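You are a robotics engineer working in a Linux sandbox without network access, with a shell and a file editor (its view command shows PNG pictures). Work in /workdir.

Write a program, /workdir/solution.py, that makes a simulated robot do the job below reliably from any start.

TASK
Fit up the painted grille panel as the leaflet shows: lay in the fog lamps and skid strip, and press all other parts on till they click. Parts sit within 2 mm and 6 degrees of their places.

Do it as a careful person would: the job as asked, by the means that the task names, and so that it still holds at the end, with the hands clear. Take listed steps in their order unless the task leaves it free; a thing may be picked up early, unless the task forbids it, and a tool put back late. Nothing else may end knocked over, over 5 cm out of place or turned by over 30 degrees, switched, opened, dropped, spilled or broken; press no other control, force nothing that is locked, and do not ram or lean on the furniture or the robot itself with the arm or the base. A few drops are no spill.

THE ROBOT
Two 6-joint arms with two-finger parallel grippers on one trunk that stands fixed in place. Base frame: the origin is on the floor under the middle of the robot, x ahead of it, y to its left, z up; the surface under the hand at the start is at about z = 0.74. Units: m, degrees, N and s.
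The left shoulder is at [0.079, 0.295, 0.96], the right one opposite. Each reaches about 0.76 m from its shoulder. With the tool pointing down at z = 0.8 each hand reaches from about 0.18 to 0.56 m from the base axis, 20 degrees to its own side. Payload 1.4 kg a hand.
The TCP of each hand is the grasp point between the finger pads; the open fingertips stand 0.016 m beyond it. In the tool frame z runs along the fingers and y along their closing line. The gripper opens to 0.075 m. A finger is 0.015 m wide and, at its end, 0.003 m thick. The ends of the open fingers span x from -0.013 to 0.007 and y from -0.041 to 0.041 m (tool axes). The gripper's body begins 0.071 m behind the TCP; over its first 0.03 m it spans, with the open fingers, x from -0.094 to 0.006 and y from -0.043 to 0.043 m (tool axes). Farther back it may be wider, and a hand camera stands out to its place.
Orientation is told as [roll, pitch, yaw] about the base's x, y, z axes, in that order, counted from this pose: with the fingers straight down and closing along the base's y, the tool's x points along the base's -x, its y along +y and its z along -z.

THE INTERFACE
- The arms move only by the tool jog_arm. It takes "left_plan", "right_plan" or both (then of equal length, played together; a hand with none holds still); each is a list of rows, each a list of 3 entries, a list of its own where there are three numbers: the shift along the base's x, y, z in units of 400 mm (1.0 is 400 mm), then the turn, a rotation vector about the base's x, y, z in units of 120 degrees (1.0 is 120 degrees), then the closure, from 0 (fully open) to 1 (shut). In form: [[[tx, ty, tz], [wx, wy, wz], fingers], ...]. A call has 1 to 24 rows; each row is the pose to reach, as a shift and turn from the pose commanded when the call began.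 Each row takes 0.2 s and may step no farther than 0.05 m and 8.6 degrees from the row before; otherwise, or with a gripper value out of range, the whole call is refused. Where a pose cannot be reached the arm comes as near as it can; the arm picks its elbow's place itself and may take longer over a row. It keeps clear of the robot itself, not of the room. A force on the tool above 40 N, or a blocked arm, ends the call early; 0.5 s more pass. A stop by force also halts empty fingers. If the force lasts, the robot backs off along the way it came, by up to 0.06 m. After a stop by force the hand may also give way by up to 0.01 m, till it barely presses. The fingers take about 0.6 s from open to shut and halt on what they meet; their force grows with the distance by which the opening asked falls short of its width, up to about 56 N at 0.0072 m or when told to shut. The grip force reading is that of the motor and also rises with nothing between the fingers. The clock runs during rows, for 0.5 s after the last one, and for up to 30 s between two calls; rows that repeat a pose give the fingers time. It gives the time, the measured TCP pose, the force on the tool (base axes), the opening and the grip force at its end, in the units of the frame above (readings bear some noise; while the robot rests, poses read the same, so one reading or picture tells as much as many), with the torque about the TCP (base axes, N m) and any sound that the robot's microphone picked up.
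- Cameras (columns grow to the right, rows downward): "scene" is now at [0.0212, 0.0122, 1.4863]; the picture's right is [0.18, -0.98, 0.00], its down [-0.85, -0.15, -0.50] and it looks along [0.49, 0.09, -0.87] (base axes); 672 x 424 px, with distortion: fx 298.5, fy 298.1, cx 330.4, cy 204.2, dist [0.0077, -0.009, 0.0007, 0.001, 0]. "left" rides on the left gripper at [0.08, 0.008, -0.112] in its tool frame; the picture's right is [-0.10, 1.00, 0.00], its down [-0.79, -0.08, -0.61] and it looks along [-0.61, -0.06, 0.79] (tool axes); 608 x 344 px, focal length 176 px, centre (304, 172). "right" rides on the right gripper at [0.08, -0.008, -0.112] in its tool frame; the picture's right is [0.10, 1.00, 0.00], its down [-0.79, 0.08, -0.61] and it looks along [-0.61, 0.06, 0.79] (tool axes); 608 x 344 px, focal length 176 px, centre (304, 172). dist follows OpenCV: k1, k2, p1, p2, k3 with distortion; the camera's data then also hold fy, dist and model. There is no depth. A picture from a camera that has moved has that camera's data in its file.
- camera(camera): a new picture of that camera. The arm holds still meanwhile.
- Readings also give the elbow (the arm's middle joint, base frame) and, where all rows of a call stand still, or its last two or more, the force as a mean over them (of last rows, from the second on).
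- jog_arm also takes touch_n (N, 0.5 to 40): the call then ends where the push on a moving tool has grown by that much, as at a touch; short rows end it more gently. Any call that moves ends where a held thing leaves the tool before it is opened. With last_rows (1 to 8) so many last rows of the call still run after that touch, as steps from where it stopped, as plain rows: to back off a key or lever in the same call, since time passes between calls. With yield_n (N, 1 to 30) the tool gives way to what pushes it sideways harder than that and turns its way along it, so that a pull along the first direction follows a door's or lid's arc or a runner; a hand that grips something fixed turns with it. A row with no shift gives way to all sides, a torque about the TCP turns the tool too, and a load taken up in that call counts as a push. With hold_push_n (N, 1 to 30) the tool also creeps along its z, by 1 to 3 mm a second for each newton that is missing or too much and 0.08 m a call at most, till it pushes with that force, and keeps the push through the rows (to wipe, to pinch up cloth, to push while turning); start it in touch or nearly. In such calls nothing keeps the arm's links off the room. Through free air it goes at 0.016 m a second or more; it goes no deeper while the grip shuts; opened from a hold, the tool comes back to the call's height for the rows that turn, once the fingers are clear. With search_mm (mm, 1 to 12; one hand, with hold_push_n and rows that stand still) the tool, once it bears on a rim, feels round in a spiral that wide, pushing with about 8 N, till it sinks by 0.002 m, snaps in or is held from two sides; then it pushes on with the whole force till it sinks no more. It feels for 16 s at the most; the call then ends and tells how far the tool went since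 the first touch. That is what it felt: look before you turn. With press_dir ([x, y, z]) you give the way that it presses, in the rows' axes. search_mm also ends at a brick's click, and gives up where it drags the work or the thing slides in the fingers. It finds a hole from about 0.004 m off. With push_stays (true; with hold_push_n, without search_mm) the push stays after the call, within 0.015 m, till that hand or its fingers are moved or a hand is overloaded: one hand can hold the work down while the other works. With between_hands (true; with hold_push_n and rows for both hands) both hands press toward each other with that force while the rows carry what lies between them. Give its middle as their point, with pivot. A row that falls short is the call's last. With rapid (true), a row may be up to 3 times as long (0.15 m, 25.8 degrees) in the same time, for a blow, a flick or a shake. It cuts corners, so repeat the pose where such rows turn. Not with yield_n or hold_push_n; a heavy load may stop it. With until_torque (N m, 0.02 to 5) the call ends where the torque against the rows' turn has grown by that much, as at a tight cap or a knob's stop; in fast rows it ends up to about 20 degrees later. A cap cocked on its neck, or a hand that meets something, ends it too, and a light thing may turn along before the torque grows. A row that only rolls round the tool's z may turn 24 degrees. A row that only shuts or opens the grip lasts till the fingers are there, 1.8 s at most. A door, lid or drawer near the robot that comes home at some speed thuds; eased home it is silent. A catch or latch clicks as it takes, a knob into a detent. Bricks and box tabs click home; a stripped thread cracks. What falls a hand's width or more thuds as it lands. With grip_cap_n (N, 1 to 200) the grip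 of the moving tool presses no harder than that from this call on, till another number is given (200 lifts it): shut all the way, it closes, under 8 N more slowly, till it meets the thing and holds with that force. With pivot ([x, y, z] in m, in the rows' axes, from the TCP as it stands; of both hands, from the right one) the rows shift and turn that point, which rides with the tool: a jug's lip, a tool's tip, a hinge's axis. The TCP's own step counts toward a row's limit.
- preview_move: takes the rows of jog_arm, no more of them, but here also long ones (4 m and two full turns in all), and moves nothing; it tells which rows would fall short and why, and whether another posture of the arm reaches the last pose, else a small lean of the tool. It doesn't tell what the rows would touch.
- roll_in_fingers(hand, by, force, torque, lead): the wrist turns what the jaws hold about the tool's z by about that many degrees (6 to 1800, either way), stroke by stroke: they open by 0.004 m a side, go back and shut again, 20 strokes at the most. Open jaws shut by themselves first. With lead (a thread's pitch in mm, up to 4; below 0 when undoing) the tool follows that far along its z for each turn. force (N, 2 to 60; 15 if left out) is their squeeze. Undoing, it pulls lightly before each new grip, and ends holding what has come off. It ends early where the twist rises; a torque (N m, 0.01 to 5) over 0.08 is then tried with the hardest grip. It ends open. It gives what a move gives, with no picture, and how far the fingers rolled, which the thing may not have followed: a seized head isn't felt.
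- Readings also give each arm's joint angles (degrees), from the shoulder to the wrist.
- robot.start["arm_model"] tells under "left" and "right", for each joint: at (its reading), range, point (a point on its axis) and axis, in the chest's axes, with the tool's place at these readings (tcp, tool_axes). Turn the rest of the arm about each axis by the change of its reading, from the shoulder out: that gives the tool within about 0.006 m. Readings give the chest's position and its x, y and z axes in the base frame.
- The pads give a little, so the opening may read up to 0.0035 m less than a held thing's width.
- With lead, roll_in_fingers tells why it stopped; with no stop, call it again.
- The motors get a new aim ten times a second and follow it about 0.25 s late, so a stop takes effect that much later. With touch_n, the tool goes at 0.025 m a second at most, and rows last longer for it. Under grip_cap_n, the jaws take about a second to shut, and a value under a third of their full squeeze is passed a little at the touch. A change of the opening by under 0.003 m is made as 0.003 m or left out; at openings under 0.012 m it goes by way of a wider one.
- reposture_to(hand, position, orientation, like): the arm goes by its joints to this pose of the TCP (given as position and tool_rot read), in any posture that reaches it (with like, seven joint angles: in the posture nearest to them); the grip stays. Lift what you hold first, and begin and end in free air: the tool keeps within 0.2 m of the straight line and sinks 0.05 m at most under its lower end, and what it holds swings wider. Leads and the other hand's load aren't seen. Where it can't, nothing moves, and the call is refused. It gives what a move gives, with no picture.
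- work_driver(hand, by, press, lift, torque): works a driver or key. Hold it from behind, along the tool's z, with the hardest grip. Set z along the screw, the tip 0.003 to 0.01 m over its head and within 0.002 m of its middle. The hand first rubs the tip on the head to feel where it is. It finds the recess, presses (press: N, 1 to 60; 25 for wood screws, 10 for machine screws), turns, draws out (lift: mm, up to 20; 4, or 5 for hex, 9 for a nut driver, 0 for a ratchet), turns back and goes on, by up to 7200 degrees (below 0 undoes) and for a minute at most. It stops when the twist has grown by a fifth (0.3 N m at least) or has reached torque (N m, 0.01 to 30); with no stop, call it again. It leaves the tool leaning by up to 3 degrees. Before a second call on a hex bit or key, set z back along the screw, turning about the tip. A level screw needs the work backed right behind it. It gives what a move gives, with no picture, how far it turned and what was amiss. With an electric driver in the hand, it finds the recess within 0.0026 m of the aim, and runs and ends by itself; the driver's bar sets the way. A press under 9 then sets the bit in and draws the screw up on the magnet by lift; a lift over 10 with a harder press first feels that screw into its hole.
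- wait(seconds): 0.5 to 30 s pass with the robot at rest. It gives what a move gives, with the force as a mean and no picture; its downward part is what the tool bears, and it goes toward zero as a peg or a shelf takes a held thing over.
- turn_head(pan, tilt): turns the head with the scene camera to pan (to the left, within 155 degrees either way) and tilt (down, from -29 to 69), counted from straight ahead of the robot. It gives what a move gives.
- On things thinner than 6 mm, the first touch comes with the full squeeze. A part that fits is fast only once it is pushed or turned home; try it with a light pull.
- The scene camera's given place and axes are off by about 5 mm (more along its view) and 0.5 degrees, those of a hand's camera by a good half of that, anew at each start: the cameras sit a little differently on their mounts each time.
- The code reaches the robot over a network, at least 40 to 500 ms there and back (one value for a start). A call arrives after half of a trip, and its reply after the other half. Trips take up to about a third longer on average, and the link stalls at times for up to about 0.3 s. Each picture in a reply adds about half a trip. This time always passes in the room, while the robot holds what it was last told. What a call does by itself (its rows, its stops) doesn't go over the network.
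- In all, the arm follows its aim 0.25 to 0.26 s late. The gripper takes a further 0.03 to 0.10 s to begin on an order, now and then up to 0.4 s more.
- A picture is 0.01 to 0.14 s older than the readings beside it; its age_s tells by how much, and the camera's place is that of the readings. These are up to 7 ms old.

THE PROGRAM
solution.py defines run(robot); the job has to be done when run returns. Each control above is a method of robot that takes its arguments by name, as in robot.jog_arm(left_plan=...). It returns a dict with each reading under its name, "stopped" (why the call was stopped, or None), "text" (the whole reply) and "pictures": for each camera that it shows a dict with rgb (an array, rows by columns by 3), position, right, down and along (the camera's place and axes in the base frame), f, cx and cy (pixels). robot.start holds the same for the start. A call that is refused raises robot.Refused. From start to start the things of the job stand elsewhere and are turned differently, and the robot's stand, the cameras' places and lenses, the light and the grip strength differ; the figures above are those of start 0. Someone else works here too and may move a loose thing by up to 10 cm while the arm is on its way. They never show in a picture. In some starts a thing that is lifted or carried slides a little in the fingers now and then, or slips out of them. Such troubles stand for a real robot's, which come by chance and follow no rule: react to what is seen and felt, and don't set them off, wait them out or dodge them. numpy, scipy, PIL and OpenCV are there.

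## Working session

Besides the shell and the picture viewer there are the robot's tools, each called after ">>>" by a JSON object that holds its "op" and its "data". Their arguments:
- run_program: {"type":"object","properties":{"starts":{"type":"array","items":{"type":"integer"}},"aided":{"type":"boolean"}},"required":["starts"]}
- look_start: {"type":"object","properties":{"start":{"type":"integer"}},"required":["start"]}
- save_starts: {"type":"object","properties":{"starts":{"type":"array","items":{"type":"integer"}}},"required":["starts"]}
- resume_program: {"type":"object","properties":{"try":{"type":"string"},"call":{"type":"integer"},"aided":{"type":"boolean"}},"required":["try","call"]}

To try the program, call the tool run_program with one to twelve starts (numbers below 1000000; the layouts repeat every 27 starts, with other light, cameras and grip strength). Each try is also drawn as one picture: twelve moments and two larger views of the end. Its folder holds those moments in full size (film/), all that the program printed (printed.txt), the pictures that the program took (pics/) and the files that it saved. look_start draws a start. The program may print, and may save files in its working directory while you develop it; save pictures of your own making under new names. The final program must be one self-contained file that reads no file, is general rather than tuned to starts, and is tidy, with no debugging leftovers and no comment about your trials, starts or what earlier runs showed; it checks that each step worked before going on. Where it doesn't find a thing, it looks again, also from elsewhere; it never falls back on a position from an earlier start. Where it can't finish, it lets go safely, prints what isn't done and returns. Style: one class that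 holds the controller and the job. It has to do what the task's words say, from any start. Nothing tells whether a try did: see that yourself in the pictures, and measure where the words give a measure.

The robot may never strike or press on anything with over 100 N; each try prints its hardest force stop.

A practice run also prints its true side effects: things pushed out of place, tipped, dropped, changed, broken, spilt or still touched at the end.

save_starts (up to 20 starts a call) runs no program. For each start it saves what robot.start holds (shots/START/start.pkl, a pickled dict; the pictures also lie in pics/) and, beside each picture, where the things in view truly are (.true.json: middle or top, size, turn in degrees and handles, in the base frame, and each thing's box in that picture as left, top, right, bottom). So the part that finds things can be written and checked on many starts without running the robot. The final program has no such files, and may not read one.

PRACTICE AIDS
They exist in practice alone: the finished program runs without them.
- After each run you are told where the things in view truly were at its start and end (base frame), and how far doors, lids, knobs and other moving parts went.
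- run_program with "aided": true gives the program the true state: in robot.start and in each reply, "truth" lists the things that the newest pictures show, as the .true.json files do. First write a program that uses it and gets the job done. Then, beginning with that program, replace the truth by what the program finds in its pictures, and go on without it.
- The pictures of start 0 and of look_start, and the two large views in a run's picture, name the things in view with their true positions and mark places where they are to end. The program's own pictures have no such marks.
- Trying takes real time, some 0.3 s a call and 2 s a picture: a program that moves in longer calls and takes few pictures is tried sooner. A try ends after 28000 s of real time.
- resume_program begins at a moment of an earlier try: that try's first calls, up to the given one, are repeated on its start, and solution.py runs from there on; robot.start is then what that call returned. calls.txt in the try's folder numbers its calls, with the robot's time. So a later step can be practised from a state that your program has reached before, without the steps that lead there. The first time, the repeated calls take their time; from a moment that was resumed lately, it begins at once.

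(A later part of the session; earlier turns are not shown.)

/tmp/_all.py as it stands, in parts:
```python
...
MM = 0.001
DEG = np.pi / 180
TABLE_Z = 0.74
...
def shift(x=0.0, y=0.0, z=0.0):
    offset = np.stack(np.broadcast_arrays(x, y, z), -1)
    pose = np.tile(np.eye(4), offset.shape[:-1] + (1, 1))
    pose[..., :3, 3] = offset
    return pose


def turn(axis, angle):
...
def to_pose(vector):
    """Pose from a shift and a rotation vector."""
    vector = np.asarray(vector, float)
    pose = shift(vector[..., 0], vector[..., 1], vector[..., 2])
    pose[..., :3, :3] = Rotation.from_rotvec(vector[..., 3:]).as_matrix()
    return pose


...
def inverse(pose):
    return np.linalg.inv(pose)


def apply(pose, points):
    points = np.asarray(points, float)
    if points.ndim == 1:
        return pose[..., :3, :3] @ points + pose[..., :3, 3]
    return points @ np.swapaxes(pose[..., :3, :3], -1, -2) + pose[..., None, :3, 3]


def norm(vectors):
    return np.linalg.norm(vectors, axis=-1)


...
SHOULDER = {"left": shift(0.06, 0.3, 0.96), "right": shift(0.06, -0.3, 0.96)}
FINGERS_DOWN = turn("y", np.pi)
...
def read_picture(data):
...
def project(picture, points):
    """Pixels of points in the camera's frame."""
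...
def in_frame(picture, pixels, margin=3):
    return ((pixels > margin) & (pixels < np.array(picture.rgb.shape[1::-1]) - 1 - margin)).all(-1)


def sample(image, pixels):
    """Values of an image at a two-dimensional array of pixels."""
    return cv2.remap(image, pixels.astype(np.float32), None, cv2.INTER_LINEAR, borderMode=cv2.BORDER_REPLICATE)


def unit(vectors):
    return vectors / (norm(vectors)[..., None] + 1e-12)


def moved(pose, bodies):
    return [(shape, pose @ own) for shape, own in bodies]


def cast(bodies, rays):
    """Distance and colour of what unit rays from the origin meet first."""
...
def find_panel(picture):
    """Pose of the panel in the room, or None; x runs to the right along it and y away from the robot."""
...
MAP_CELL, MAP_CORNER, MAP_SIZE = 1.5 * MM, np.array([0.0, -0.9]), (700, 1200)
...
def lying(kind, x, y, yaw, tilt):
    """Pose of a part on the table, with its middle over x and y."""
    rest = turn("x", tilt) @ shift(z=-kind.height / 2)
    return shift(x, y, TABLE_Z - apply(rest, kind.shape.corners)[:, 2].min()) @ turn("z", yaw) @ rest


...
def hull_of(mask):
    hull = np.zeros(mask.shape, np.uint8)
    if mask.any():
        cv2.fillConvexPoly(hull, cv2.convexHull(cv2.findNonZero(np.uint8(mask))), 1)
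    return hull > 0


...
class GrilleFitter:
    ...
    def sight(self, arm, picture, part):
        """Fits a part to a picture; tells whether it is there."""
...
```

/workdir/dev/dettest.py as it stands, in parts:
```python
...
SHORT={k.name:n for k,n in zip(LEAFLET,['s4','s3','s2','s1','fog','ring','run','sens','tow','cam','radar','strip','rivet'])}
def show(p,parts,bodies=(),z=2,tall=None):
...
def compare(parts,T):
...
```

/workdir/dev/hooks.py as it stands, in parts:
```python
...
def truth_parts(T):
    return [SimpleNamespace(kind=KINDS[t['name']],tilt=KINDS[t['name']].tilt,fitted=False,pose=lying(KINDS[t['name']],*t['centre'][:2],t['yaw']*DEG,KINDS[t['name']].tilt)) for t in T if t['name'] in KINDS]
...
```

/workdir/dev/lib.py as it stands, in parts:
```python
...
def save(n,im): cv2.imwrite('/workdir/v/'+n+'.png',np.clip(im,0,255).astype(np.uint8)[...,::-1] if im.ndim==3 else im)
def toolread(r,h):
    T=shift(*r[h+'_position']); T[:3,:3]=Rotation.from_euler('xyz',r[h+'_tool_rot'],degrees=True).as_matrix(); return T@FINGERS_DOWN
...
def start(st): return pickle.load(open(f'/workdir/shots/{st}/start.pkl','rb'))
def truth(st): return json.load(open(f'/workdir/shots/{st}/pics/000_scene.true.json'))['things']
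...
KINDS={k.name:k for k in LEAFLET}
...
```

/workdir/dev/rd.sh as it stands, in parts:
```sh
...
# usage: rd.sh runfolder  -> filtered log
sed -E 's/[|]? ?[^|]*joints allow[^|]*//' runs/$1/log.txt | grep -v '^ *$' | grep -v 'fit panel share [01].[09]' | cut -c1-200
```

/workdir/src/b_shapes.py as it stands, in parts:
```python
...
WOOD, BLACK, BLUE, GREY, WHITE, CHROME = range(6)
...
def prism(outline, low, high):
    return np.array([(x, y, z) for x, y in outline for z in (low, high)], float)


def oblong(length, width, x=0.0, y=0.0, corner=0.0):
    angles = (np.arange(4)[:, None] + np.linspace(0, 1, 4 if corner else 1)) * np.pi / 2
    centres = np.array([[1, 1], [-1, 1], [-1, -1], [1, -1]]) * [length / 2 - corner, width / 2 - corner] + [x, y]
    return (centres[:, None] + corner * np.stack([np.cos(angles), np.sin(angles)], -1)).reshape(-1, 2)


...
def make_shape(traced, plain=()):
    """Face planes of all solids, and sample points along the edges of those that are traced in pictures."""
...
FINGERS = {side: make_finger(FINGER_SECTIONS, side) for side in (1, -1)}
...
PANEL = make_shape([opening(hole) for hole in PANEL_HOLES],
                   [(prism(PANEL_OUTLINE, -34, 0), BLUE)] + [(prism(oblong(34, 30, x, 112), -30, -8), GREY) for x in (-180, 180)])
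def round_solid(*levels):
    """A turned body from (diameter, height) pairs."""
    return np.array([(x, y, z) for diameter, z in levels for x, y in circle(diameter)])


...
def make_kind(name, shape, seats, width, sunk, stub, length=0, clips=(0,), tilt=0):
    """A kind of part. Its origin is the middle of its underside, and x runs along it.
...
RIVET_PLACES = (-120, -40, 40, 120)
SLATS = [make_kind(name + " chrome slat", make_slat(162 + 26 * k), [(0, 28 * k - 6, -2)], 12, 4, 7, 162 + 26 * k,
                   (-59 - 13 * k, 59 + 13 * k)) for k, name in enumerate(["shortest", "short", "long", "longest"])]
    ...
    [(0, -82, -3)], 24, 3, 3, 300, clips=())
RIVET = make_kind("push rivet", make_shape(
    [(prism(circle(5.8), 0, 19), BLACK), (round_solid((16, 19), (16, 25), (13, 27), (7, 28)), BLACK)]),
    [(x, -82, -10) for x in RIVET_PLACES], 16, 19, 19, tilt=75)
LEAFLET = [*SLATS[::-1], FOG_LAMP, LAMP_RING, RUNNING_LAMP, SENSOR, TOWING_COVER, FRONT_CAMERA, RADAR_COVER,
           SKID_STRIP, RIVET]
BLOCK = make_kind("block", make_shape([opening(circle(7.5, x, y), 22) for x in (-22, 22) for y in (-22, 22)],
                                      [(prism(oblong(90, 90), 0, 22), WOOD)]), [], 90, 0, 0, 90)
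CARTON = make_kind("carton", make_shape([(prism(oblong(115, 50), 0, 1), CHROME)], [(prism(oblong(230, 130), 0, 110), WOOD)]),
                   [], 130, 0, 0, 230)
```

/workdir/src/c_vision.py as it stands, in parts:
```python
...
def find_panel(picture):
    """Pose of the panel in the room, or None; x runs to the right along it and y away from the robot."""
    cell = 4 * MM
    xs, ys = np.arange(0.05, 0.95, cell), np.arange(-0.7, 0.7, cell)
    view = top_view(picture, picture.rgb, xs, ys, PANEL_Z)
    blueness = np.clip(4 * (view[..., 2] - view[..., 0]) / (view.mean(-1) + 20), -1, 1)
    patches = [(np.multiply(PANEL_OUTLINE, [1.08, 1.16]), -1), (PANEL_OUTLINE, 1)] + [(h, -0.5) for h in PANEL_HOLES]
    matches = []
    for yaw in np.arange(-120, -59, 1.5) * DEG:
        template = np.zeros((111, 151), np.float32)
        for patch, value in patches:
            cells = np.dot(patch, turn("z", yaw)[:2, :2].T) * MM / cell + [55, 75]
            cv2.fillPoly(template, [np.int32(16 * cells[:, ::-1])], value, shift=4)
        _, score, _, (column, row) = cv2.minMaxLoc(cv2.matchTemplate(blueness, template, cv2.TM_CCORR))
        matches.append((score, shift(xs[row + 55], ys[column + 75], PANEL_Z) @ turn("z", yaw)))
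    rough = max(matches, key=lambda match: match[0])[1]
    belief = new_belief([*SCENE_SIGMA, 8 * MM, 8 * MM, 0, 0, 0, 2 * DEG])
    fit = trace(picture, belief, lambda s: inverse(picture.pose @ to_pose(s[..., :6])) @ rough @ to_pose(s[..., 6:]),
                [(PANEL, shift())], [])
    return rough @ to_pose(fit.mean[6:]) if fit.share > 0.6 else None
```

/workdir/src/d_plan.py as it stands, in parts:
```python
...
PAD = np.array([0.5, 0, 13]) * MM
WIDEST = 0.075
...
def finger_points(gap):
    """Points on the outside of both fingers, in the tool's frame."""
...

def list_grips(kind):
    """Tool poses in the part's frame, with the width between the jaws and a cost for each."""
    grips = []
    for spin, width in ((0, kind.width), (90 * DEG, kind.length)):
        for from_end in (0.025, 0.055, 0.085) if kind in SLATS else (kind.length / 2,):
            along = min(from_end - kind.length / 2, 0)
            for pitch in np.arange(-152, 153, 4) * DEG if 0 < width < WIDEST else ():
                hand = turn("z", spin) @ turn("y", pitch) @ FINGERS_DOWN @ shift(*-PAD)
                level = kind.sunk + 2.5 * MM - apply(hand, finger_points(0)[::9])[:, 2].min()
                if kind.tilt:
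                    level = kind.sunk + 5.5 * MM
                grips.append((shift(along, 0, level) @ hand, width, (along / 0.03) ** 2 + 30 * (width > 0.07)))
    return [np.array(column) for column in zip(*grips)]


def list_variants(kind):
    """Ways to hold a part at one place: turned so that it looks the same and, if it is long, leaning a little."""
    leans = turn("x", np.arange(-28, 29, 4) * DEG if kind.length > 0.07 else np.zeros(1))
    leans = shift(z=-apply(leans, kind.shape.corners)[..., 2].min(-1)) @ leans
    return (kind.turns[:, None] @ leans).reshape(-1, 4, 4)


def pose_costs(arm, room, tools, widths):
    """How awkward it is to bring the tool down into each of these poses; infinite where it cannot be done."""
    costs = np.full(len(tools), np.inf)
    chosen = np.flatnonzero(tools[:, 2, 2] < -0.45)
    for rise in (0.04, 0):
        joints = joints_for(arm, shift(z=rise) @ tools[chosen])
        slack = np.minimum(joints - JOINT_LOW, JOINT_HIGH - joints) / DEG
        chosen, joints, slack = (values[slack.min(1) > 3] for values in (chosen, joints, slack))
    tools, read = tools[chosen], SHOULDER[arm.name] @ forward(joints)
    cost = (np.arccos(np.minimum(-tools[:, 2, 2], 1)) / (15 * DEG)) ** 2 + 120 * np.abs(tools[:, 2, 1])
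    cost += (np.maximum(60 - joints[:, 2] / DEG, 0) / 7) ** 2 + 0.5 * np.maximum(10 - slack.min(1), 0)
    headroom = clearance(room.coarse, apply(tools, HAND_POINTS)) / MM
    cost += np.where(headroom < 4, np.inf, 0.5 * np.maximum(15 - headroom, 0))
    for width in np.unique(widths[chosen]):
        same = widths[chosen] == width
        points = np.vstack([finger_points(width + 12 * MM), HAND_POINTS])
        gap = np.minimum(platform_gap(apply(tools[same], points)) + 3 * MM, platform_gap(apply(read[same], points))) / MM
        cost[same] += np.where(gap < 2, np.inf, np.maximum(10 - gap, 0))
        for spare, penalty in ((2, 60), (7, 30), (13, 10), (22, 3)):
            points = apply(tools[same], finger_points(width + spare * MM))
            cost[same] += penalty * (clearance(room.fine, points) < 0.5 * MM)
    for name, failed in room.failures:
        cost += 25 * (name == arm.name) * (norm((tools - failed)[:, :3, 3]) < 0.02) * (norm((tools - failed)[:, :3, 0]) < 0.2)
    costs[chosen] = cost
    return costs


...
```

View /workdir/v/a.png

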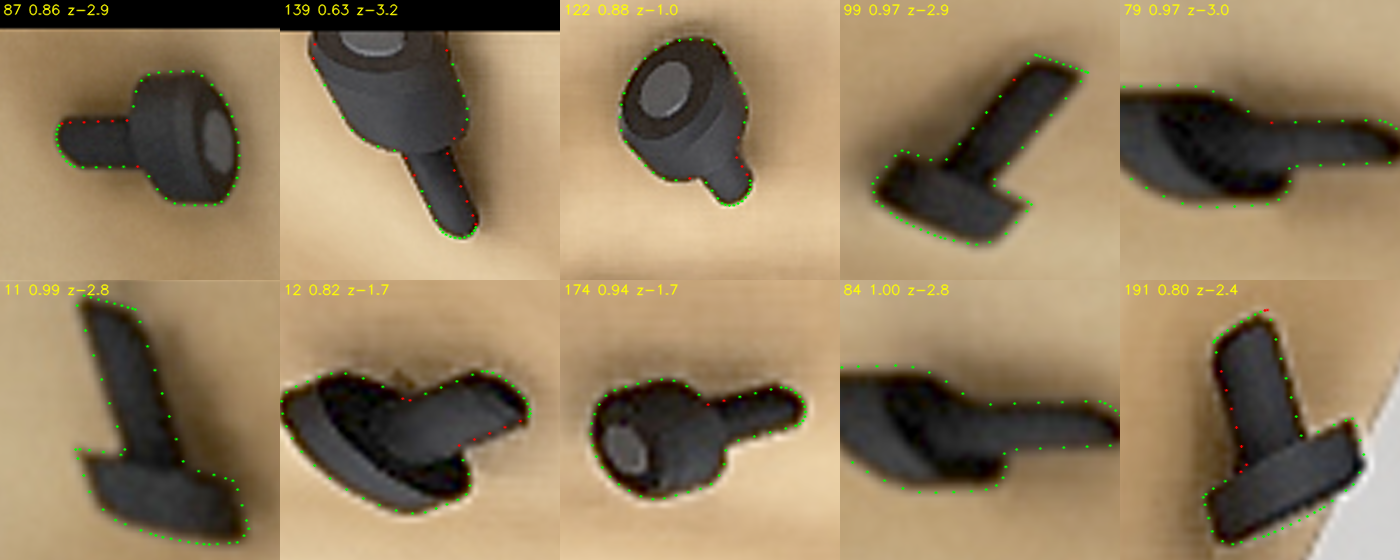

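```bash
cd /workdir && python3 - <<'E'
s=open('src/b_shapes.py').read()
a=s.index('RIVET = '); b=s.index('LEAFLET = ')
s=s[:a]+'''RIVET = make_kind("push rivet", make_shape(
    [(round_solid((4.6, 0), (6.3, 1), (6.3, 20)), BLACK), (round_solid((15.7, 19.3), (15.7, 25.3), (12.5, 27), (7, 28)), BLACK)]),
    [(x, -82, -10.5) for x in RIVET_PLACES], 16, 19, 19.5, tilt=75)
'''+s[b:]
a=s.index('CARTON = ')
s=s[:a]+'''CARTON_LABEL = make_kind("label", make_shape([(prism(oblong(120, 54), 0, 1), CHROME)]), [], 54, 0, 0, 120)
CARTON = make_shape([], [(prism(oblong(240, 100), 0, 110), WOOD)])
'''
open('src/b_shapes.py','w').write(s)
E
cat > src/e_finding.py <<'E'


# Finding things. A picture is laid out on the map, and shapes are matched against what differs from the table.

MAP_POINTS = np.dstack([*(np.indices(MAP_SIZE).T * MAP_CELL + MAP_CORNER).T, np.full(MAP_SIZE, TABLE_Z)])
SMALLEST_PATCH = 80 * MM**2 / MAP_CELL**2


def grown(mask, radius):
    return cv2.distanceTransform(np.uint8(~mask), cv2.DIST_L2, 3) * MAP_CELL <= radius


def patches_of(mask):
    """The cells of each connected patch that is large enough to matter."""
    _, labels, sizes, _ = cv2.connectedComponentsWithStats(np.uint8(mask))
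    return [np.argwhere(labels == label) for label in range(1, len(sizes)) if sizes[label, 4] > SMALLEST_PATCH]


def mask_of(cells):
    mask = np.zeros(MAP_SIZE, bool)
    mask[tuple(cells.T)] = True
    return mask


def table_top(wood):
    """The area that the larger stretches of bare wood span."""
    patches, top = patches_of(wood), np.zeros(MAP_SIZE, np.uint8)
    if patches:
        cells = np.vstack([patch for patch in patches if len(patch) > 0.06 * max(map(len, patches))])
        cv2.fillConvexPoly(top, cv2.convexHull(np.int32(cells[:, ::-1])), 1)
    return top > 0


def lay_out(picture, bodies, reach):
    """How much each cell of the map speaks for each colour (1) or for bare table (-1), where the table is in sight."""
    points = apply(inverse(picture.pose), MAP_POINTS)
    pixels = project(picture, points)
    flat = (np.indices(picture.rgb.shape[1::-1]).T[::2, ::2] - picture.middle) / picture.focal
    rays = unit(np.dstack([flat, np.ones(flat.shape[:2])]))
    hidden = np.isfinite(cast(moved(inverse(picture.pose), bodies), rays.reshape(-1, 3))[0]).reshape(rays.shape[:2])
    seen = in_frame(picture, pixels) & (norm(points) < reach) & ~grown(sample(np.float32(hidden), pixels / 2) > 0.3, 3 * MM)
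    view = sample(picture.rgb, pixels)
    light = view.mean(-1)
    warmth = (view[..., 0] - view[..., 2]) / (view[..., 0] + view[..., 2] + 20)
    wood = ~grown(~seen | (warmth < 0.2) | (light < 60), 7 * MM)
    seen &= table_top(wood)
    if wood.any():
        light, warmth = light / np.median(light[wood]), warmth / np.median(warmth[wood])
    present = np.clip(np.maximum((0.55 - warmth) / 0.2, (0.62 - 0.25 * warmth - light) / 0.12), -1, 1)
    blue, dark, pale = np.clip([-4 * warmth - 0.4, (0.7 - light) / 0.3, (light - 0.7) / 0.3], 0, 1)
    fits = [0 * dark + 0.3, 1.5 * dark - 0.5 - 0.5 * blue, 1.3 * blue - 0.3, 1 - 0.8 * dark - blue, 2 * pale - 1 - blue, 0.9 - blue]
    evidence = np.float32([np.where(present > 0, present * fit, present) for fit in fits])
    evidence[WOOD] = np.maximum(evidence[WOOD], 0)
    return SimpleNamespace(evidence=np.where(seen, evidence, np.float32(-0.05)), seen=seen, present=seen & (present > 0),
                           light=light, eye=picture.pose[:3, 3])


def match_shape(view, evidence, cells, kind, tilt, yaw):
    """The best place among some cells for a part that lies in this way, with how well it explains them."""
    pose = lying(kind, *MAP_POINTS[tuple((cells.min(0) + cells.max(0)) // 2)][:2], yaw, tilt)
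    solids = [apply(pose, solid) - view.eye for solid in kind.shape.solids]
    shadows = [(view.eye[:2] + s[:, :2] * (TABLE_Z - view.eye[2]) / s[:, 2:] - MAP_CORNER) / MAP_CELL for s in solids]
    corner = np.floor(np.vstack(shadows).min(0)).astype(int)
    template = np.full(np.int32(np.vstack(shadows).max(0) - corner + 2), 255, np.uint8)
    for index in np.argsort([-norm(solid.mean(0)) for solid in solids]):
        corners = shadows[index] - corner - 0.5 * unit(shadows[index] - shadows[index].mean(0))
        cv2.fillConvexPoly(template, cv2.convexHull(np.int32(16 * corners[:, ::-1])), int(kind.shape.colours[index]), shift=4)
    play = np.minimum(np.ptp(cells, axis=0) // 2, 80) + 8
    window = np.ix_(*(np.arange(corner[k] - play[k], corner[k] + play[k] + template.shape[k]) % MAP_SIZE[k] for k in (0, 1)))
    scores = sum(cv2.matchTemplate(evidence[colour][window], np.float32(template == colour), cv2.TM_CCORR)
                 for colour in set(kind.shape.colours))
    offset = np.unravel_index(scores.argmax(), scores.shape) - play
    covered = (np.argwhere(template < 255) + corner + offset) % MAP_SIZE
    seen = view.seen[tuple(covered.T)]
    return SimpleNamespace(kind=kind, tilt=tilt, yaw=yaw, pose=shift(*offset * MAP_CELL) @ pose, fitted=False,
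                           covered=covered, score=scores.max(), whole=seen.mean(),
                           quality=scores.max() / ((seen & (template[template < 255] != WOOD)).sum() + 10))


def match_patch(view, cells):
    """The part that best explains a patch of cells, or some of it."""
    evidence = np.where(view.present & ~mask_of(cells), np.float32(-0.5), view.evidence)
    angles = np.arange(0, 180, 0.5) * DEG
    across = np.column_stack([-np.sin(angles), np.cos(angles)]) @ cells.T
    direction = angles[np.argmax([np.square(np.convolve(np.bincount(np.int32(4 * (row - row.min()))), np.ones(12))).sum()
                                  for row in across])]
    matches = []
    for kind in [*LEAFLET, CARTON_LABEL]:
        if kind.width * max(kind.width, kind.length) < 4 * len(cells) * MAP_CELL**2:
            yaws = np.arange(0, 360, 20) if kind.tilt else np.arange(0, 180, 15) if 0 < kind.length < 0.1 else [0]
            matches += [match_shape(view, evidence, cells, kind, kind.tilt, direction + yaw * DEG) for yaw in yaws]
    best = max(matches, key=lambda match: match.score)
    return max((match_shape(view, evidence, cells, best.kind, best.tilt, best.yaw + step * 0.8 * MM / best.kind.shape.radius)
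                for step in range(-4, 5)), key=lambda match: match.score)


def find_things(view):
    """The parts on the table, and the cells that bulky things take up."""
    patches = patches_of(~grown(~grown(view.present, 2 * MM), 2 * MM))
    thick, solid = ~grown(~view.present, 18 * MM), ~grown(~view.present, 3 * MM)
    parts, bulky = [], np.zeros(MAP_SIZE, bool)
    while patches:
        cells = patches.pop()
        if len(cells) * MAP_CELL**2 > 0.009 and thick[tuple(cells.T)].mean() > 0.2:
            bulky |= mask_of(cells)
        elif solid[tuple(cells.T)].any():
            best = match_patch(view, cells)
            if best.quality > 0.3:
                parts.append(best)
                patches += patches_of(mask_of(cells) & ~grown(mask_of(best.covered), 4 * MM))
    return parts, bulky


def find_block(view):
    """The wooden block, which shows only by its four holes, as a list of bodies."""
    grain = cv2.blur(np.abs(view.light - cv2.blur(view.light, (21, 21))), (21, 21))
    spots = cv2.morphologyEx(view.light, cv2.MORPH_BLACKHAT, np.ones((9, 9))) - 4 * grain
    spots = cv2.dilate(spots * view.seen, np.ones((3, 3)))
    matches = []
    for yaw in np.arange(0, 90, 3) * DEG:
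        holes = np.zeros((49, 49), np.uint8)
        holes[tuple(np.int32(24.5 + 32 * MM / MAP_CELL * turn("z", yaw + np.arange(45, 360, 90) * DEG)[:, :2, 0].T))] = 1
        _, score, _, (column, row) = cv2.minMaxLoc(cv2.erode(spots, holes))
        matches.append((score, yaw, row, column))
    score, yaw, row, column = max(matches)
    top = MAP_POINTS[row, column] + (view.eye - MAP_POINTS[row, column]) * BLOCK.height / (view.eye[2] - TABLE_Z)
    return [(BLOCK.shape, lying(BLOCK, *top[:2], yaw, 0.0))] if score > 0.02 else []
E
cat >> dev/dettest.py <<'E'
SHORT['label']='label'
def armbodies(r):
    out=[]
    for h in ('left','right'):
        T=toolread(r,h); out+=[(FINGERS[s],T@shift(y=s*.0375)) for s in (1,-1)]
        e=np.array(r[h+'_elbow']); w=apply(T,[-.044,0,-.24]); cube=np.array([(x,y,z) for x in(-1,1) for y in(-1,1) for z in(-1,1)])
        out+=[(make_shape([],[(prism(oblong(225,150,5),-290,-30),BLACK),(prism(oblong(90,130,-15),-50,25),BLACK)]),T),(make_shape([],[(np.vstack([e*1e3+60*cube,w*1e3+55*cube]),BLACK),(np.vstack([e*1e3+60*cube,SHOULDER[h][:3,3]*1e3+55*cube]),BLACK)]),shift())]
    return out
def shot(st):
    r=start(st); p=read_picture(r['pictures']['scene']); P=find_panel(p)
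    if P is None: return None
    A=armbodies(r); v=lay_out(p,[(PANEL,P)]+A,1.4); b=find_block(v); parts,tall=find_things(v)
    def vis(c):
        c=apply(inverse(p.pose),np.array(c)); return np.isinf(cast(moved(inverse(p.pose),A),unit(c))[0]).all() and in_frame(p,project(p,c)).all()
    T=[t for t in truth(st) if vis(apply(truth_parts([t])[0].pose,KINDS[t['name']].shape.corners))]
    listed=[t['name'] for t in truth(st)]
    res=compare([q for q in parts if q.kind is not CARTON_LABEL and vis(apply(q.pose,1.15*q.kind.shape.corners))],T)
    return p,parts,b,tall,res
E
cat > /tmp/a.py <<'E'
exec(open('/workdir/dev/dettest.py').read())
for st in range(int(sys.argv[1]),27,2):
    o=shot(st)
    if o is None: print(st,'no panel'); continue
    p,parts,b,tall,res=o; print(st,'B' if b else '-',sum(q.kind is CARTON_LABEL for q in parts),'; '.join(res).replace('extra rivet ','r')); save('s%d'%st,show(p,parts,b,2.2,tall))
E
rm -f v/*.png; export OMP_NUM_THREADS=1; (python3 /tmp/a.py 0 > /tmp/o0 & python3 /tmp/a.py 1 > /tmp/o1; wait); sort -n /tmp/o0 /tmp/o1
```

```text
0 B 0 miss s4; extra cam 0.35; extra cam 0.36; extra sens 0.37; r0.47; r0.35; r0.42
1 - 0 miss s4; r0.69
2 - 0 miss s4; r0.89; r0.90; extra s1 0.35; extra s1 0.58
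3 - 1 miss fog
4 B 0 low cam 0.48; r0.31; r0.37; r0.35
5 B 0 miss s3; WRONG s2 as s1 q0.78 w0.89; yaw cam -14; extra s1 0.71; extra s1 0.37; r0.31; r0.47; r0.46
6 - 0 r0.76
7 B 0 miss sens; extra s1 0.30; r0.39; r0.47
8 - 0 
9 B 0 extra strip 0.50; extra cam 0.53; extra cam 0.54; extra tow 0.36; extra s2 0.35; r0.33; r0.78; r0.66
10 B 0 r0.63; r0.60
11 B 1 low s3 0.50; yaw cam -22; extra s1 0.75; extra cam 0.45; extra s1 0.50; r0.48; r0.50; r0.66
12 B 0 miss strip; miss s3*; r0.46; r0.65; r0.49; r0.60; extra s1 0.60
13 - 0 r0.53
14 - 0 miss s4; r0.75; r0.33
15 - 1 WRONG s2 as s1 q0.46 w1.00; extra cam 0.68
16 - 1 extra cam 0.86; extra cam 0.62
17 B 0 low cam 0.46; r0.32; r0.76; r0.64; r0.56
18 B 0 WRONG s4 as s3 q0.68 w0.75; miss s2; r0.69; r0.82; r0.75; r0.50; extra cam 0.73
19 - 0 
20 - 0 extra cam 0.54; r0.65
21 B 0 low s4 0.48; low cam 0.48; r0.72; r0.48; r0.53; r0.38; r0.66
22 B 1 extra cam 0.53; r0.41; r0.49
23 B 0 extra s1 0.52; r0.47; r0.49; r0.50; r0.70; r0.70
24 - 0 miss s4; miss radar
25 - 0 miss sens; low sens 0.46; extra cam 0.63
26 - 0 miss s2; low sens 0.50
```

```bash
cd /workdir && cat > dev/stack.py <<'E'
import sys,cv2,numpy as np
ims=[cv2.imread('/workdir/v/s%s.png'%s) for s in sys.argv[1:]]
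out=[]
for im in ims:
    g=(im[...,1]>240)&(im[...,0]<60)&(im[...,2]<60); y=int(np.median(np.nonzero(g)[0])); y0=min(max(0,y-270),im.shape[0]-460); out.append(im[y0:y0+460])
cv2.imwrite('/workdir/v/stack.png',np.vstack(out))
E
python3 dev/stack.py 0 5 12
```

```text
(no output)
```

View /workdir/v/stack.png

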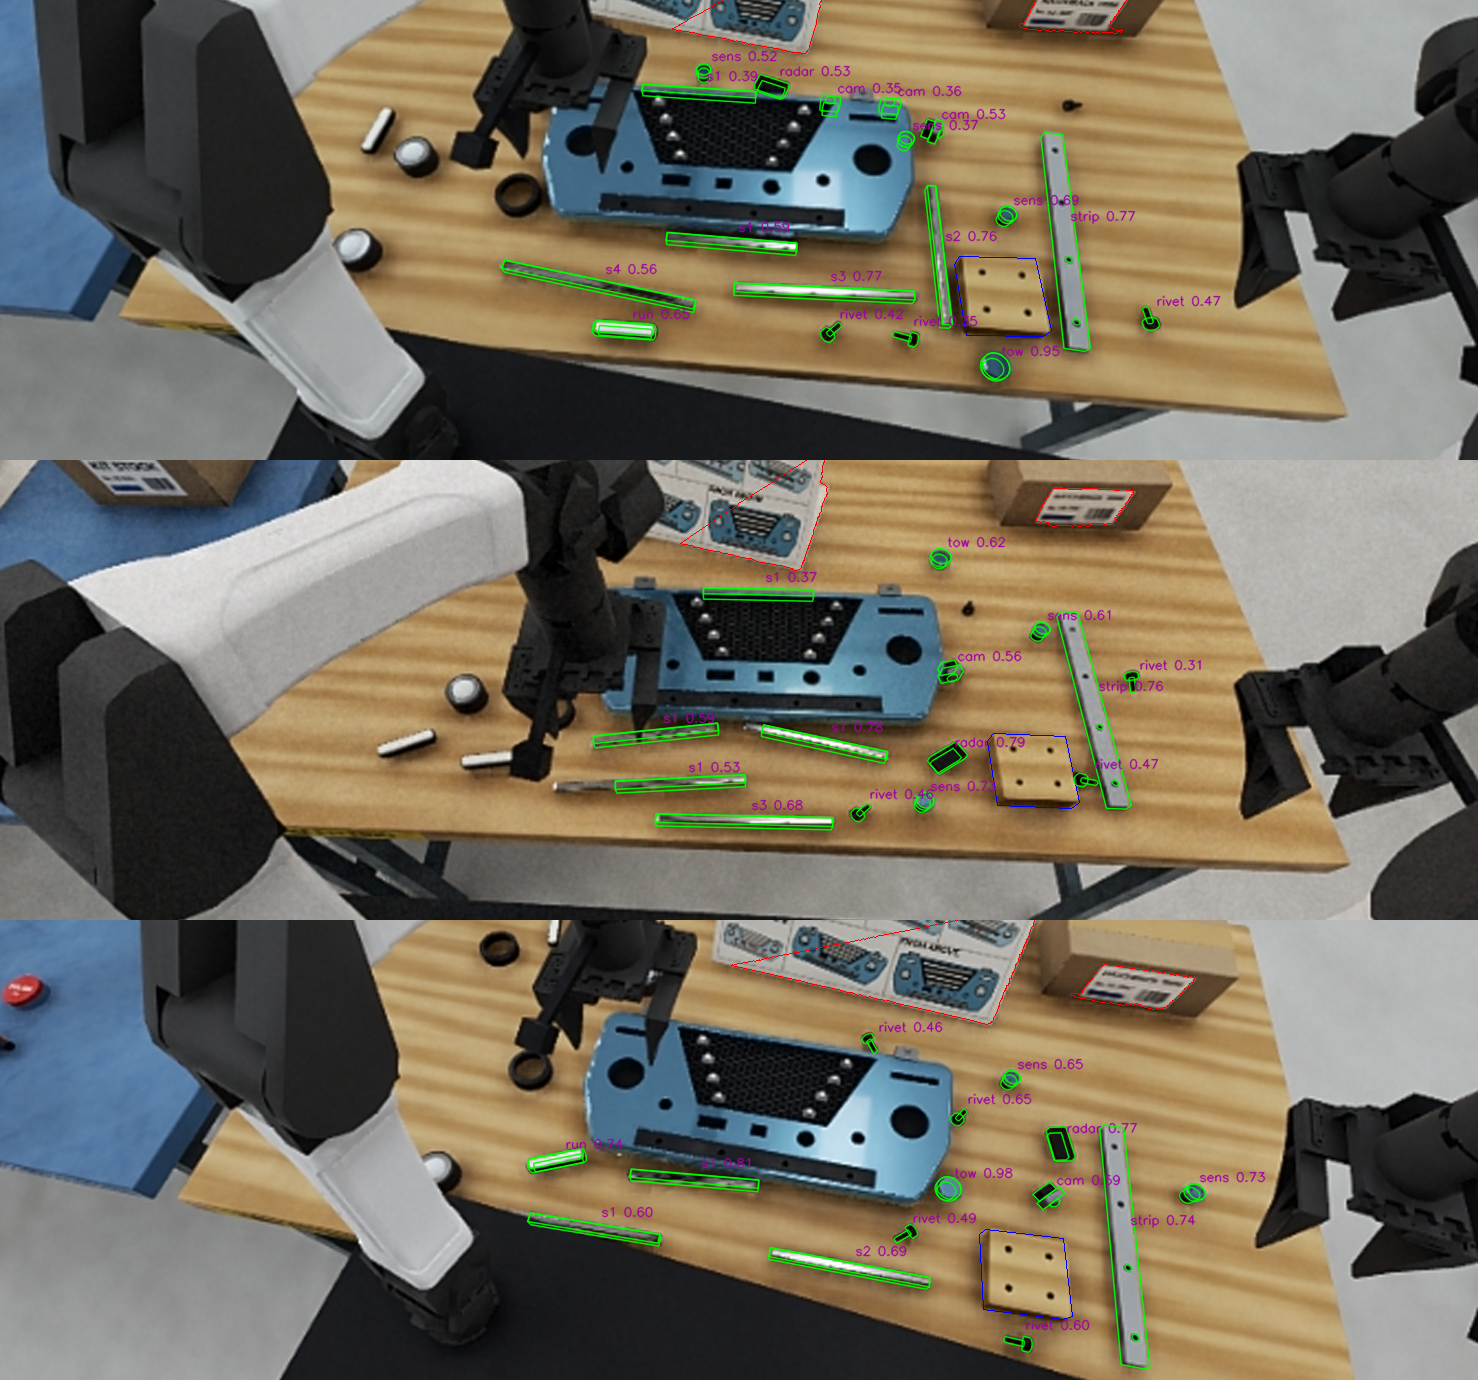

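```bash
cd /workdir && python3 - <<'E'
s=open('src/b_shapes.py').read()
s=s[:s.index('CARTON_LABEL = ')]
open('src/b_shapes.py','w').write(s)
s=open('src/e_finding.py').read()
s=s.replace("[*LEAFLET, CARTON_LABEL]","LEAFLET")
s=s.replace("    evidence[WOOD] = np.maximum(evidence[WOOD], 0)\n","    evidence[WOOD] = np.maximum(evidence[WOOD], 0)\n    evidence[BLACK] = np.maximum(evidence[BLACK], np.clip((0.56 - light) / 0.2, -1, 0.4) - blue)\n")
s=s.replace("~grown(~view.present, 3 * MM)","~grown(~view.present, 2.5 * MM)")
s=s.replace('''        if len(cells) * MAP_CELL**2 > 0.009 and thick[tuple(cells.T)].mean() > 0.2:
            bulky |= mask_of(cells)
''','''        area = len(cells) * MAP_CELL**2
        if area > 0.007 and thick[tuple(cells.T)].mean() > 0.17:
            # A small patch may be just the label of a carton that has the colour of the table.
            bulky |= cv2.dilate(np.uint8(mask_of(cells)), np.ones((15, 75) if area < 0.03 else (1, 1))) > 0
''')
open('src/e_finding.py','w').write(s)
s=open('src/c_vision.py').read()
s=s.replace('''    return rough @ to_pose(fit.mean[6:]) if fit.share > 0.6 else None''','''    picture.pose = picture.pose @ to_pose(fit.mean[:6])
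    return rough @ to_pose(fit.mean[6:]) if fit.share > 0.6 else None''')
open('src/c_vision.py','w').write(s)
s=open('dev/dettest.py').read()
s=s.replace("q.kind is not CARTON_LABEL and ","").replace("vis(apply(q.pose,1.15*q.kind.shape.corners))","vis(apply(q.pose,q.kind.shape.corners*.7))").replace("vis(apply(truth_parts([t])[0].pose,KINDS[t['name']].shape.corners))","vis(apply(truth_parts([t])[0].pose,1.1*KINDS[t['name']].shape.corners))")
open('dev/dettest.py','w').write(s)
E
sed -i 's/,sum(q.kind is CARTON_LABEL for q in parts)//' /tmp/a.py; cp /tmp/a.py dev/detall.py
rm -f v/*.png; export OMP_NUM_THREADS=1; (python3 /tmp/a.py 0 > /tmp/o0 & python3 /tmp/a.py 1 > /tmp/o1; wait); sort -n /tmp/o0 /tmp/o1; grep -l 'left the tool' runs/*/log.txt; for f in $(grep -l 'left the tool' runs/*/log.txt); do grep -v ' fit ' $f | sed -E 's/[|]? ?[^|]*joints allow[^|]*//' | grep -v '^ *$' | grep -B7 -A4 'left the tool' | cut -c1-260; done
```

```text
Still running in the background as job /tmp/bash_jobs.1000/eb9eb0b9bdd0 (pid 3306).
```

```bash
cd /workdir && kill -- -$(cat /tmp/bash_jobs.1000/eb9eb0b9bdd0/pid); ls v
```

```text
s1.png
s3.png
s5.png
s7.png
s9.png
```

```bash
cd /workdir && python3 - <<'E'
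s=open('src/e_finding.py').read()
s=s.replace('''            if best.quality > 0.3:
                parts.append(best)
                patches += patches_of(mask_of(cells) & ~grown(mask_of(best.covered), 4 * MM))
''','''            rest = mask_of(cells) & ~grown(mask_of(best.covered), 4 * MM)
            if best.quality > 0.3 and len(cells) - rest.sum() > 0.8 * SMALLEST_PATCH:
                parts.append(best)
                patches += patches_of(rest)
''')
s=s.replace("np.where(view.present & ~mask_of(cells), np.float32(-0.5), view.evidence)","np.where(view.seen & ~grown(mask_of(cells), 4 * MM), np.float32(-1), view.evidence)\n    evidence[WOOD] = np.maximum(evidence[WOOD], 0)")
s=s.replace("    evidence[WOOD] = np.maximum(evidence[WOOD], 0)\n    evidence[BLACK]","    evidence[BLACK]")
open('src/e_finding.py','w').write(s)
E
rm -f v/*.png; export OMP_NUM_THREADS=1; (timeout 100 python3 -u dev/detall.py 0 > /tmp/o0 & timeout 100 python3 -u dev/detall.py 1 > /tmp/o1; wait); sort -n /tmp/o0 /tmp/o1; grep -l 'left the tool' runs/*/log.txt; for f in $(grep -l 'left the tool' runs/*/log.txt); do grep -v ' fit ' $f | sed -E 's/[|]? ?[^|]*joints allow[^|]*//' | grep -v '^ *$' | grep -B7 -A4 'left the tool' | cut -c1-260; done
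```

```text
0 B low s4 0.49; r0.41; r0.69; r0.36; r0.58; r0.63
1 - r0.76; extra s1 0.79; extra run 0.81; extra s4 0.56
2 - miss s4; r0.40; r0.56; extra radar 0.47; extra radar 0.49; extra s2 0.84
3 - miss fog; r0.34; r0.32; r0.33; extra s1 0.81; extra s1 0.81
4 B r0.57; r0.62; r0.62; r0.42
5 B yaw cam 15; extra s1 0.82; r0.54; r0.57; r0.66; r0.66; extra s4 0.67
6 - r0.78
7 B miss sens; r0.42; r0.52; r0.48; r0.63; r0.53; r0.36; extra run 0.38; r0.33
8 - 
9 B extra strip 0.56; extra cam 0.65; extra s1 0.40; extra s1 0.33; r0.58; r0.56; extra radar 0.63; r0.76
10 B r0.73; extra radar 0.70; r0.77
11 B WRONG s2 as s1 q0.66 w1.00; extra s1 0.71; extra cam 0.52; extra s1 0.74; extra s1 0.64; extra s1 0.55; r0.57; r0.68; r0.70; r0.76
12 B miss s3*; r0.30; r0.65; r0.74; r0.57; r0.68; r0.75; extra s1 0.59
13 - extra s1 0.66; extra s1 0.54; r0.71
14 - miss s4; r0.69; r0.58
15 - WRONG s2 as s1 q0.46 w1.00; WRONG ring as rivet q0.40 w1.00; extra strip 0.60; extra strip 0.65; extra fog 0.81; extra ring 0.83
16 - extra strip 0.47; extra run 0.48
17 B r0.63; r0.79; r0.76; r0.72
18 B miss s2; r0.78; r0.84; r0.80; r0.68; extra s1 0.67; extra cam 0.72
19 - 
20 - extra cam 0.54; r0.76
21 B low s4 0.49; r0.68; r0.70; r0.74; r0.72; r0.78
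22 B extra strip 0.64; extra strip 0.56; r0.48; r0.45; r0.51; r0.65; r0.69; extra radar 0.82
23 B extra s1 0.62; extra radar 0.48; r0.68; r0.69; extra s1 0.55; r0.78; r0.79
24 - extra s2 0.76; extra s2 0.67; extra radar 0.81
25 - miss sens; extra cam 0.57; extra s1 0.74
26 - miss s2; extra cam 0.37
runs/009_start13/log.txt
 122  233.7 push10 [ 1.2 -0.   6.1  0.2 -3.2  0.5] est-true [ 4.5 -3.5  2.1] yaw 87.0 tilt 0 z [0.772, 0.786]
 124  236.5 push18 [ 1.1 -0.1  6.4  1.3 -3.   0.3] est-true [ 4.7 -3.5  2.4] yaw 87.0 tilt 0 z [0.772, 0.786]
 126  239.3 push28 [ 0.9 -0.2  6.4  2.6 -3.3  0.2] est-true [ 5.  -3.8  2.4] yaw 87.0 tilt 0 z [0.772, 0.786]
 130  244.5 released [ 0.2  0.   7.2  2.2 -4.3  0.4] est-true [ 4.7 -4.6  3.2] yaw 87.0 tilt 0 z [0.772, 0.786]
 130  244.5 PART long chrome slat left 12 [  0 -28 -98] [  0 -28 -93]
 143  270.9 picked gap 0.0111 slip [ 2.3  0.5  1.2 -0.2 -0.7  0.2] est-true [ 5.9  5.3 -1.1] yaw -98.0 tilt 1 z [0.74, 0.754]
 145  272.3 lifted [ 2.5  0.5  1.4 -0.4 -0.5  0.1] est-true [ 6.6  5.6 -1.5] yaw -98.0 tilt 1 z [0.763, 0.779]
| stopped in row 4 (left hand): the held thing left the tool; the commanded pose is now the measured one
 146  274.8 FAIL the left arm was held up: stopped in row 4 (left hand): the held thing left the tool; the commanded pose is now the measured one
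 148  277.4 PART fog lamp left 0 [   0    0 -102] [  0   0 -33]
 150  281.5 FAIL the fog lamp isn't where it was
 152  284.4 PART lamp ring left 0 [  0   0 -46] [  0   0 -33]
 164  307.6 picked gap 0.0561 slip [-1.9  0.5 -0.1  1.7  1.9  0.2] est-true [ 4.4 -0.8 -2.2] yaw -46.0 tilt 0 z [0.741, 0.758]
```

```bash
cd /workdir && python3 dev/stack.py 11 22 7
```

```text
(no output)
```

View /workdir/v/stack.png

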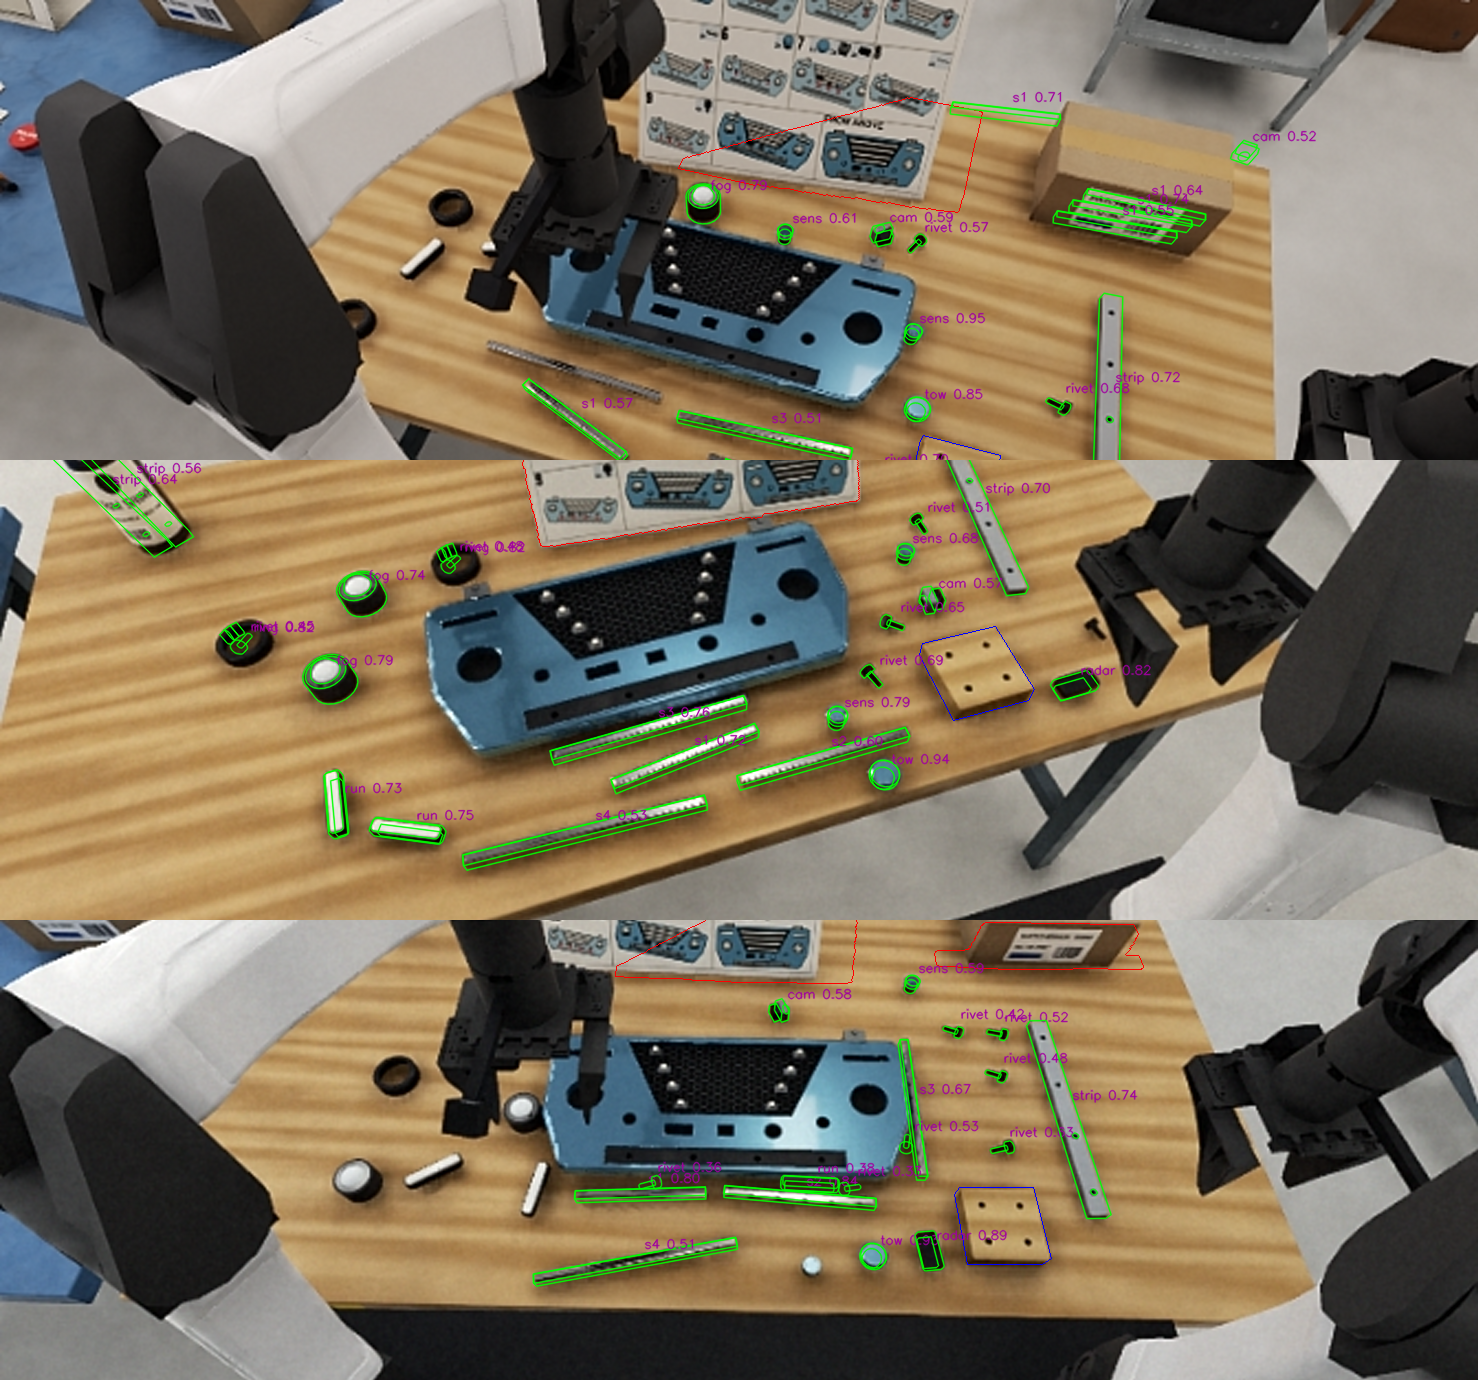

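```bash
cd /workdir && python3 - <<'E'
s=open('src/e_finding.py').read()
s=s.replace('''def table_top(wood):
    """The area that the larger stretches of bare wood span."""
    patches, top = patches_of(wood), np.zeros(MAP_SIZE, np.uint8)
    if patches:
        cells = np.vstack([patch for patch in patches if len(patch) > 0.06 * max(map(len, patches))])
        cv2.fillConvexPoly(top, cv2.convexHull(np.int32(cells[:, ::-1])), 1)
    return top > 0
''','''def hull_of(patches):
    hull = np.zeros(MAP_SIZE, np.uint8)
    if patches:
        cv2.fillConvexPoly(hull, cv2.convexHull(np.int32(np.vstack(patches)[:, ::-1])), 1)
    return hull > 0
''')
s=s.replace("    seen &= table_top(wood)\n","    stretches = patches_of(wood)\n    table = hull_of([cells for cells in stretches if len(cells) > 0.06 * max(map(len, stretches))])\n    seen &= table\n")
s=s.replace("light=light, eye","table=table, light=light, eye")
s=s.replace("    fits = [0 * dark + 0.3, 1.5 * dark - 0.5 - 0.5 * blue, 1.3 * blue - 0.3, 1 - 0.8 * dark - blue, 2 * pale - 1 - blue, 0.9 - blue]",
"    fits = [np.full(MAP_SIZE, 0.3), 1.5 * dark - 0.5 - 0.5 * blue, 1.3 * np.maximum(blue, 0.7 * pale) - 0.3,\n            1 - 0.8 * dark - blue, 2 * pale - 1 - blue, 0.9 - blue]")
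a=s.index('def find_things'); b=s.index('def find_block')
s=s[:a]+'''def find_things(view):
    """The parts on the table, and the cells that bulky things take up."""
    patches = patches_of(~grown(~grown(view.present, 2 * MM), 2 * MM))
    parts, bulky, solid = [], np.zeros(MAP_SIZE, bool), ~grown(~view.present, 2.5 * MM)
    while patches:
        cells = patches.pop()
        area, sides = len(cells) * MAP_CELL**2, np.multiply(cv2.minAreaRect(np.int32(cells))[1], MAP_CELL)
        if area > 0.03 or area > max(0.006, 0.6 * sides.prod()) and sides.min() > 0.045:
            # A smaller patch may be just the label of a carton that has the colour of the table.
            bulky |= cv2.dilate(np.uint8(mask_of(cells)), np.ones((15, 75) if area < 0.03 else (1, 1))) > 0
        elif solid[tuple(cells.T)].any():
            best = match_patch(view, cells)
            rest = mask_of(cells) & ~grown(hull_of([best.covered]), 4 * MM)
            if best.quality > 0.3 and len(cells) - rest.sum() > 0.8 * SMALLEST_PATCH:
                parts.append(best)
                patches += patches_of(rest)
    return [part for part in parts if not bulky[tuple(part.covered.T)].all()], bulky


'''+s[b:]
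open('src/e_finding.py','w').write(s)

s=open('src/d_plan.py').read()
a=s.index('def list_grips'); b=s.index('def pose_costs')
s=s[:a]+'''def list_grips(kind):
    """Tool poses in the part's frame, with the width between the jaws and a cost for each."""
    grips = []
    for across, width in ((shift(), kind.width), (turn("z", 90 * DEG), kind.length), (turn("x", 90 * DEG), kind.height)):
        for from_end in (0.025, 0.055, 0.085) if kind in SLATS else (kind.length / 2,):
            along = min(from_end - kind.length / 2, 0)
            for pitch in np.arange(-180, 180, 4) * DEG if 0 < width < WIDEST else ():
                hand = across @ turn("y", pitch) @ FINGERS_DOWN @ shift(*-PAD)
                level = kind.sunk + 2.5 * MM - apply(hand, finger_points(0)[::9])[:, 2].min()
                if across[2, 2] < 0.5:
                    level = kind.height / 2
                elif kind.tilt or abs(pitch) > 45 * DEG:
                    level = kind.sunk + min(5 * MM, 0.35 * (kind.height - kind.sunk))
                grips.append((shift(along, 0, level) @ hand, width, (along / 0.03) ** 2 + 30 * (width > 0.07)))
    return [np.array(column) for column in zip(*grips)]


def list_variants(kind, may_lean):
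    """Ways to hold a part at one place: turned so that it looks the same, and perhaps leaning a little."""
    leans = turn("x", np.arange(-28, 29, 4) * DEG if may_lean else np.zeros(1))
    return (kind.turns[:, None] @ leans).reshape(-1, 4, 4)


'''+s[b:]
s=s.replace("for rise in (0.04, 0):","for rise in (0.04, -0.012, 0):")
open('src/d_plan.py','w').write(s)
E
sed -n '/^def grip_costs/,$p' src/d_plan.py | wc -l
```

```text
36
```

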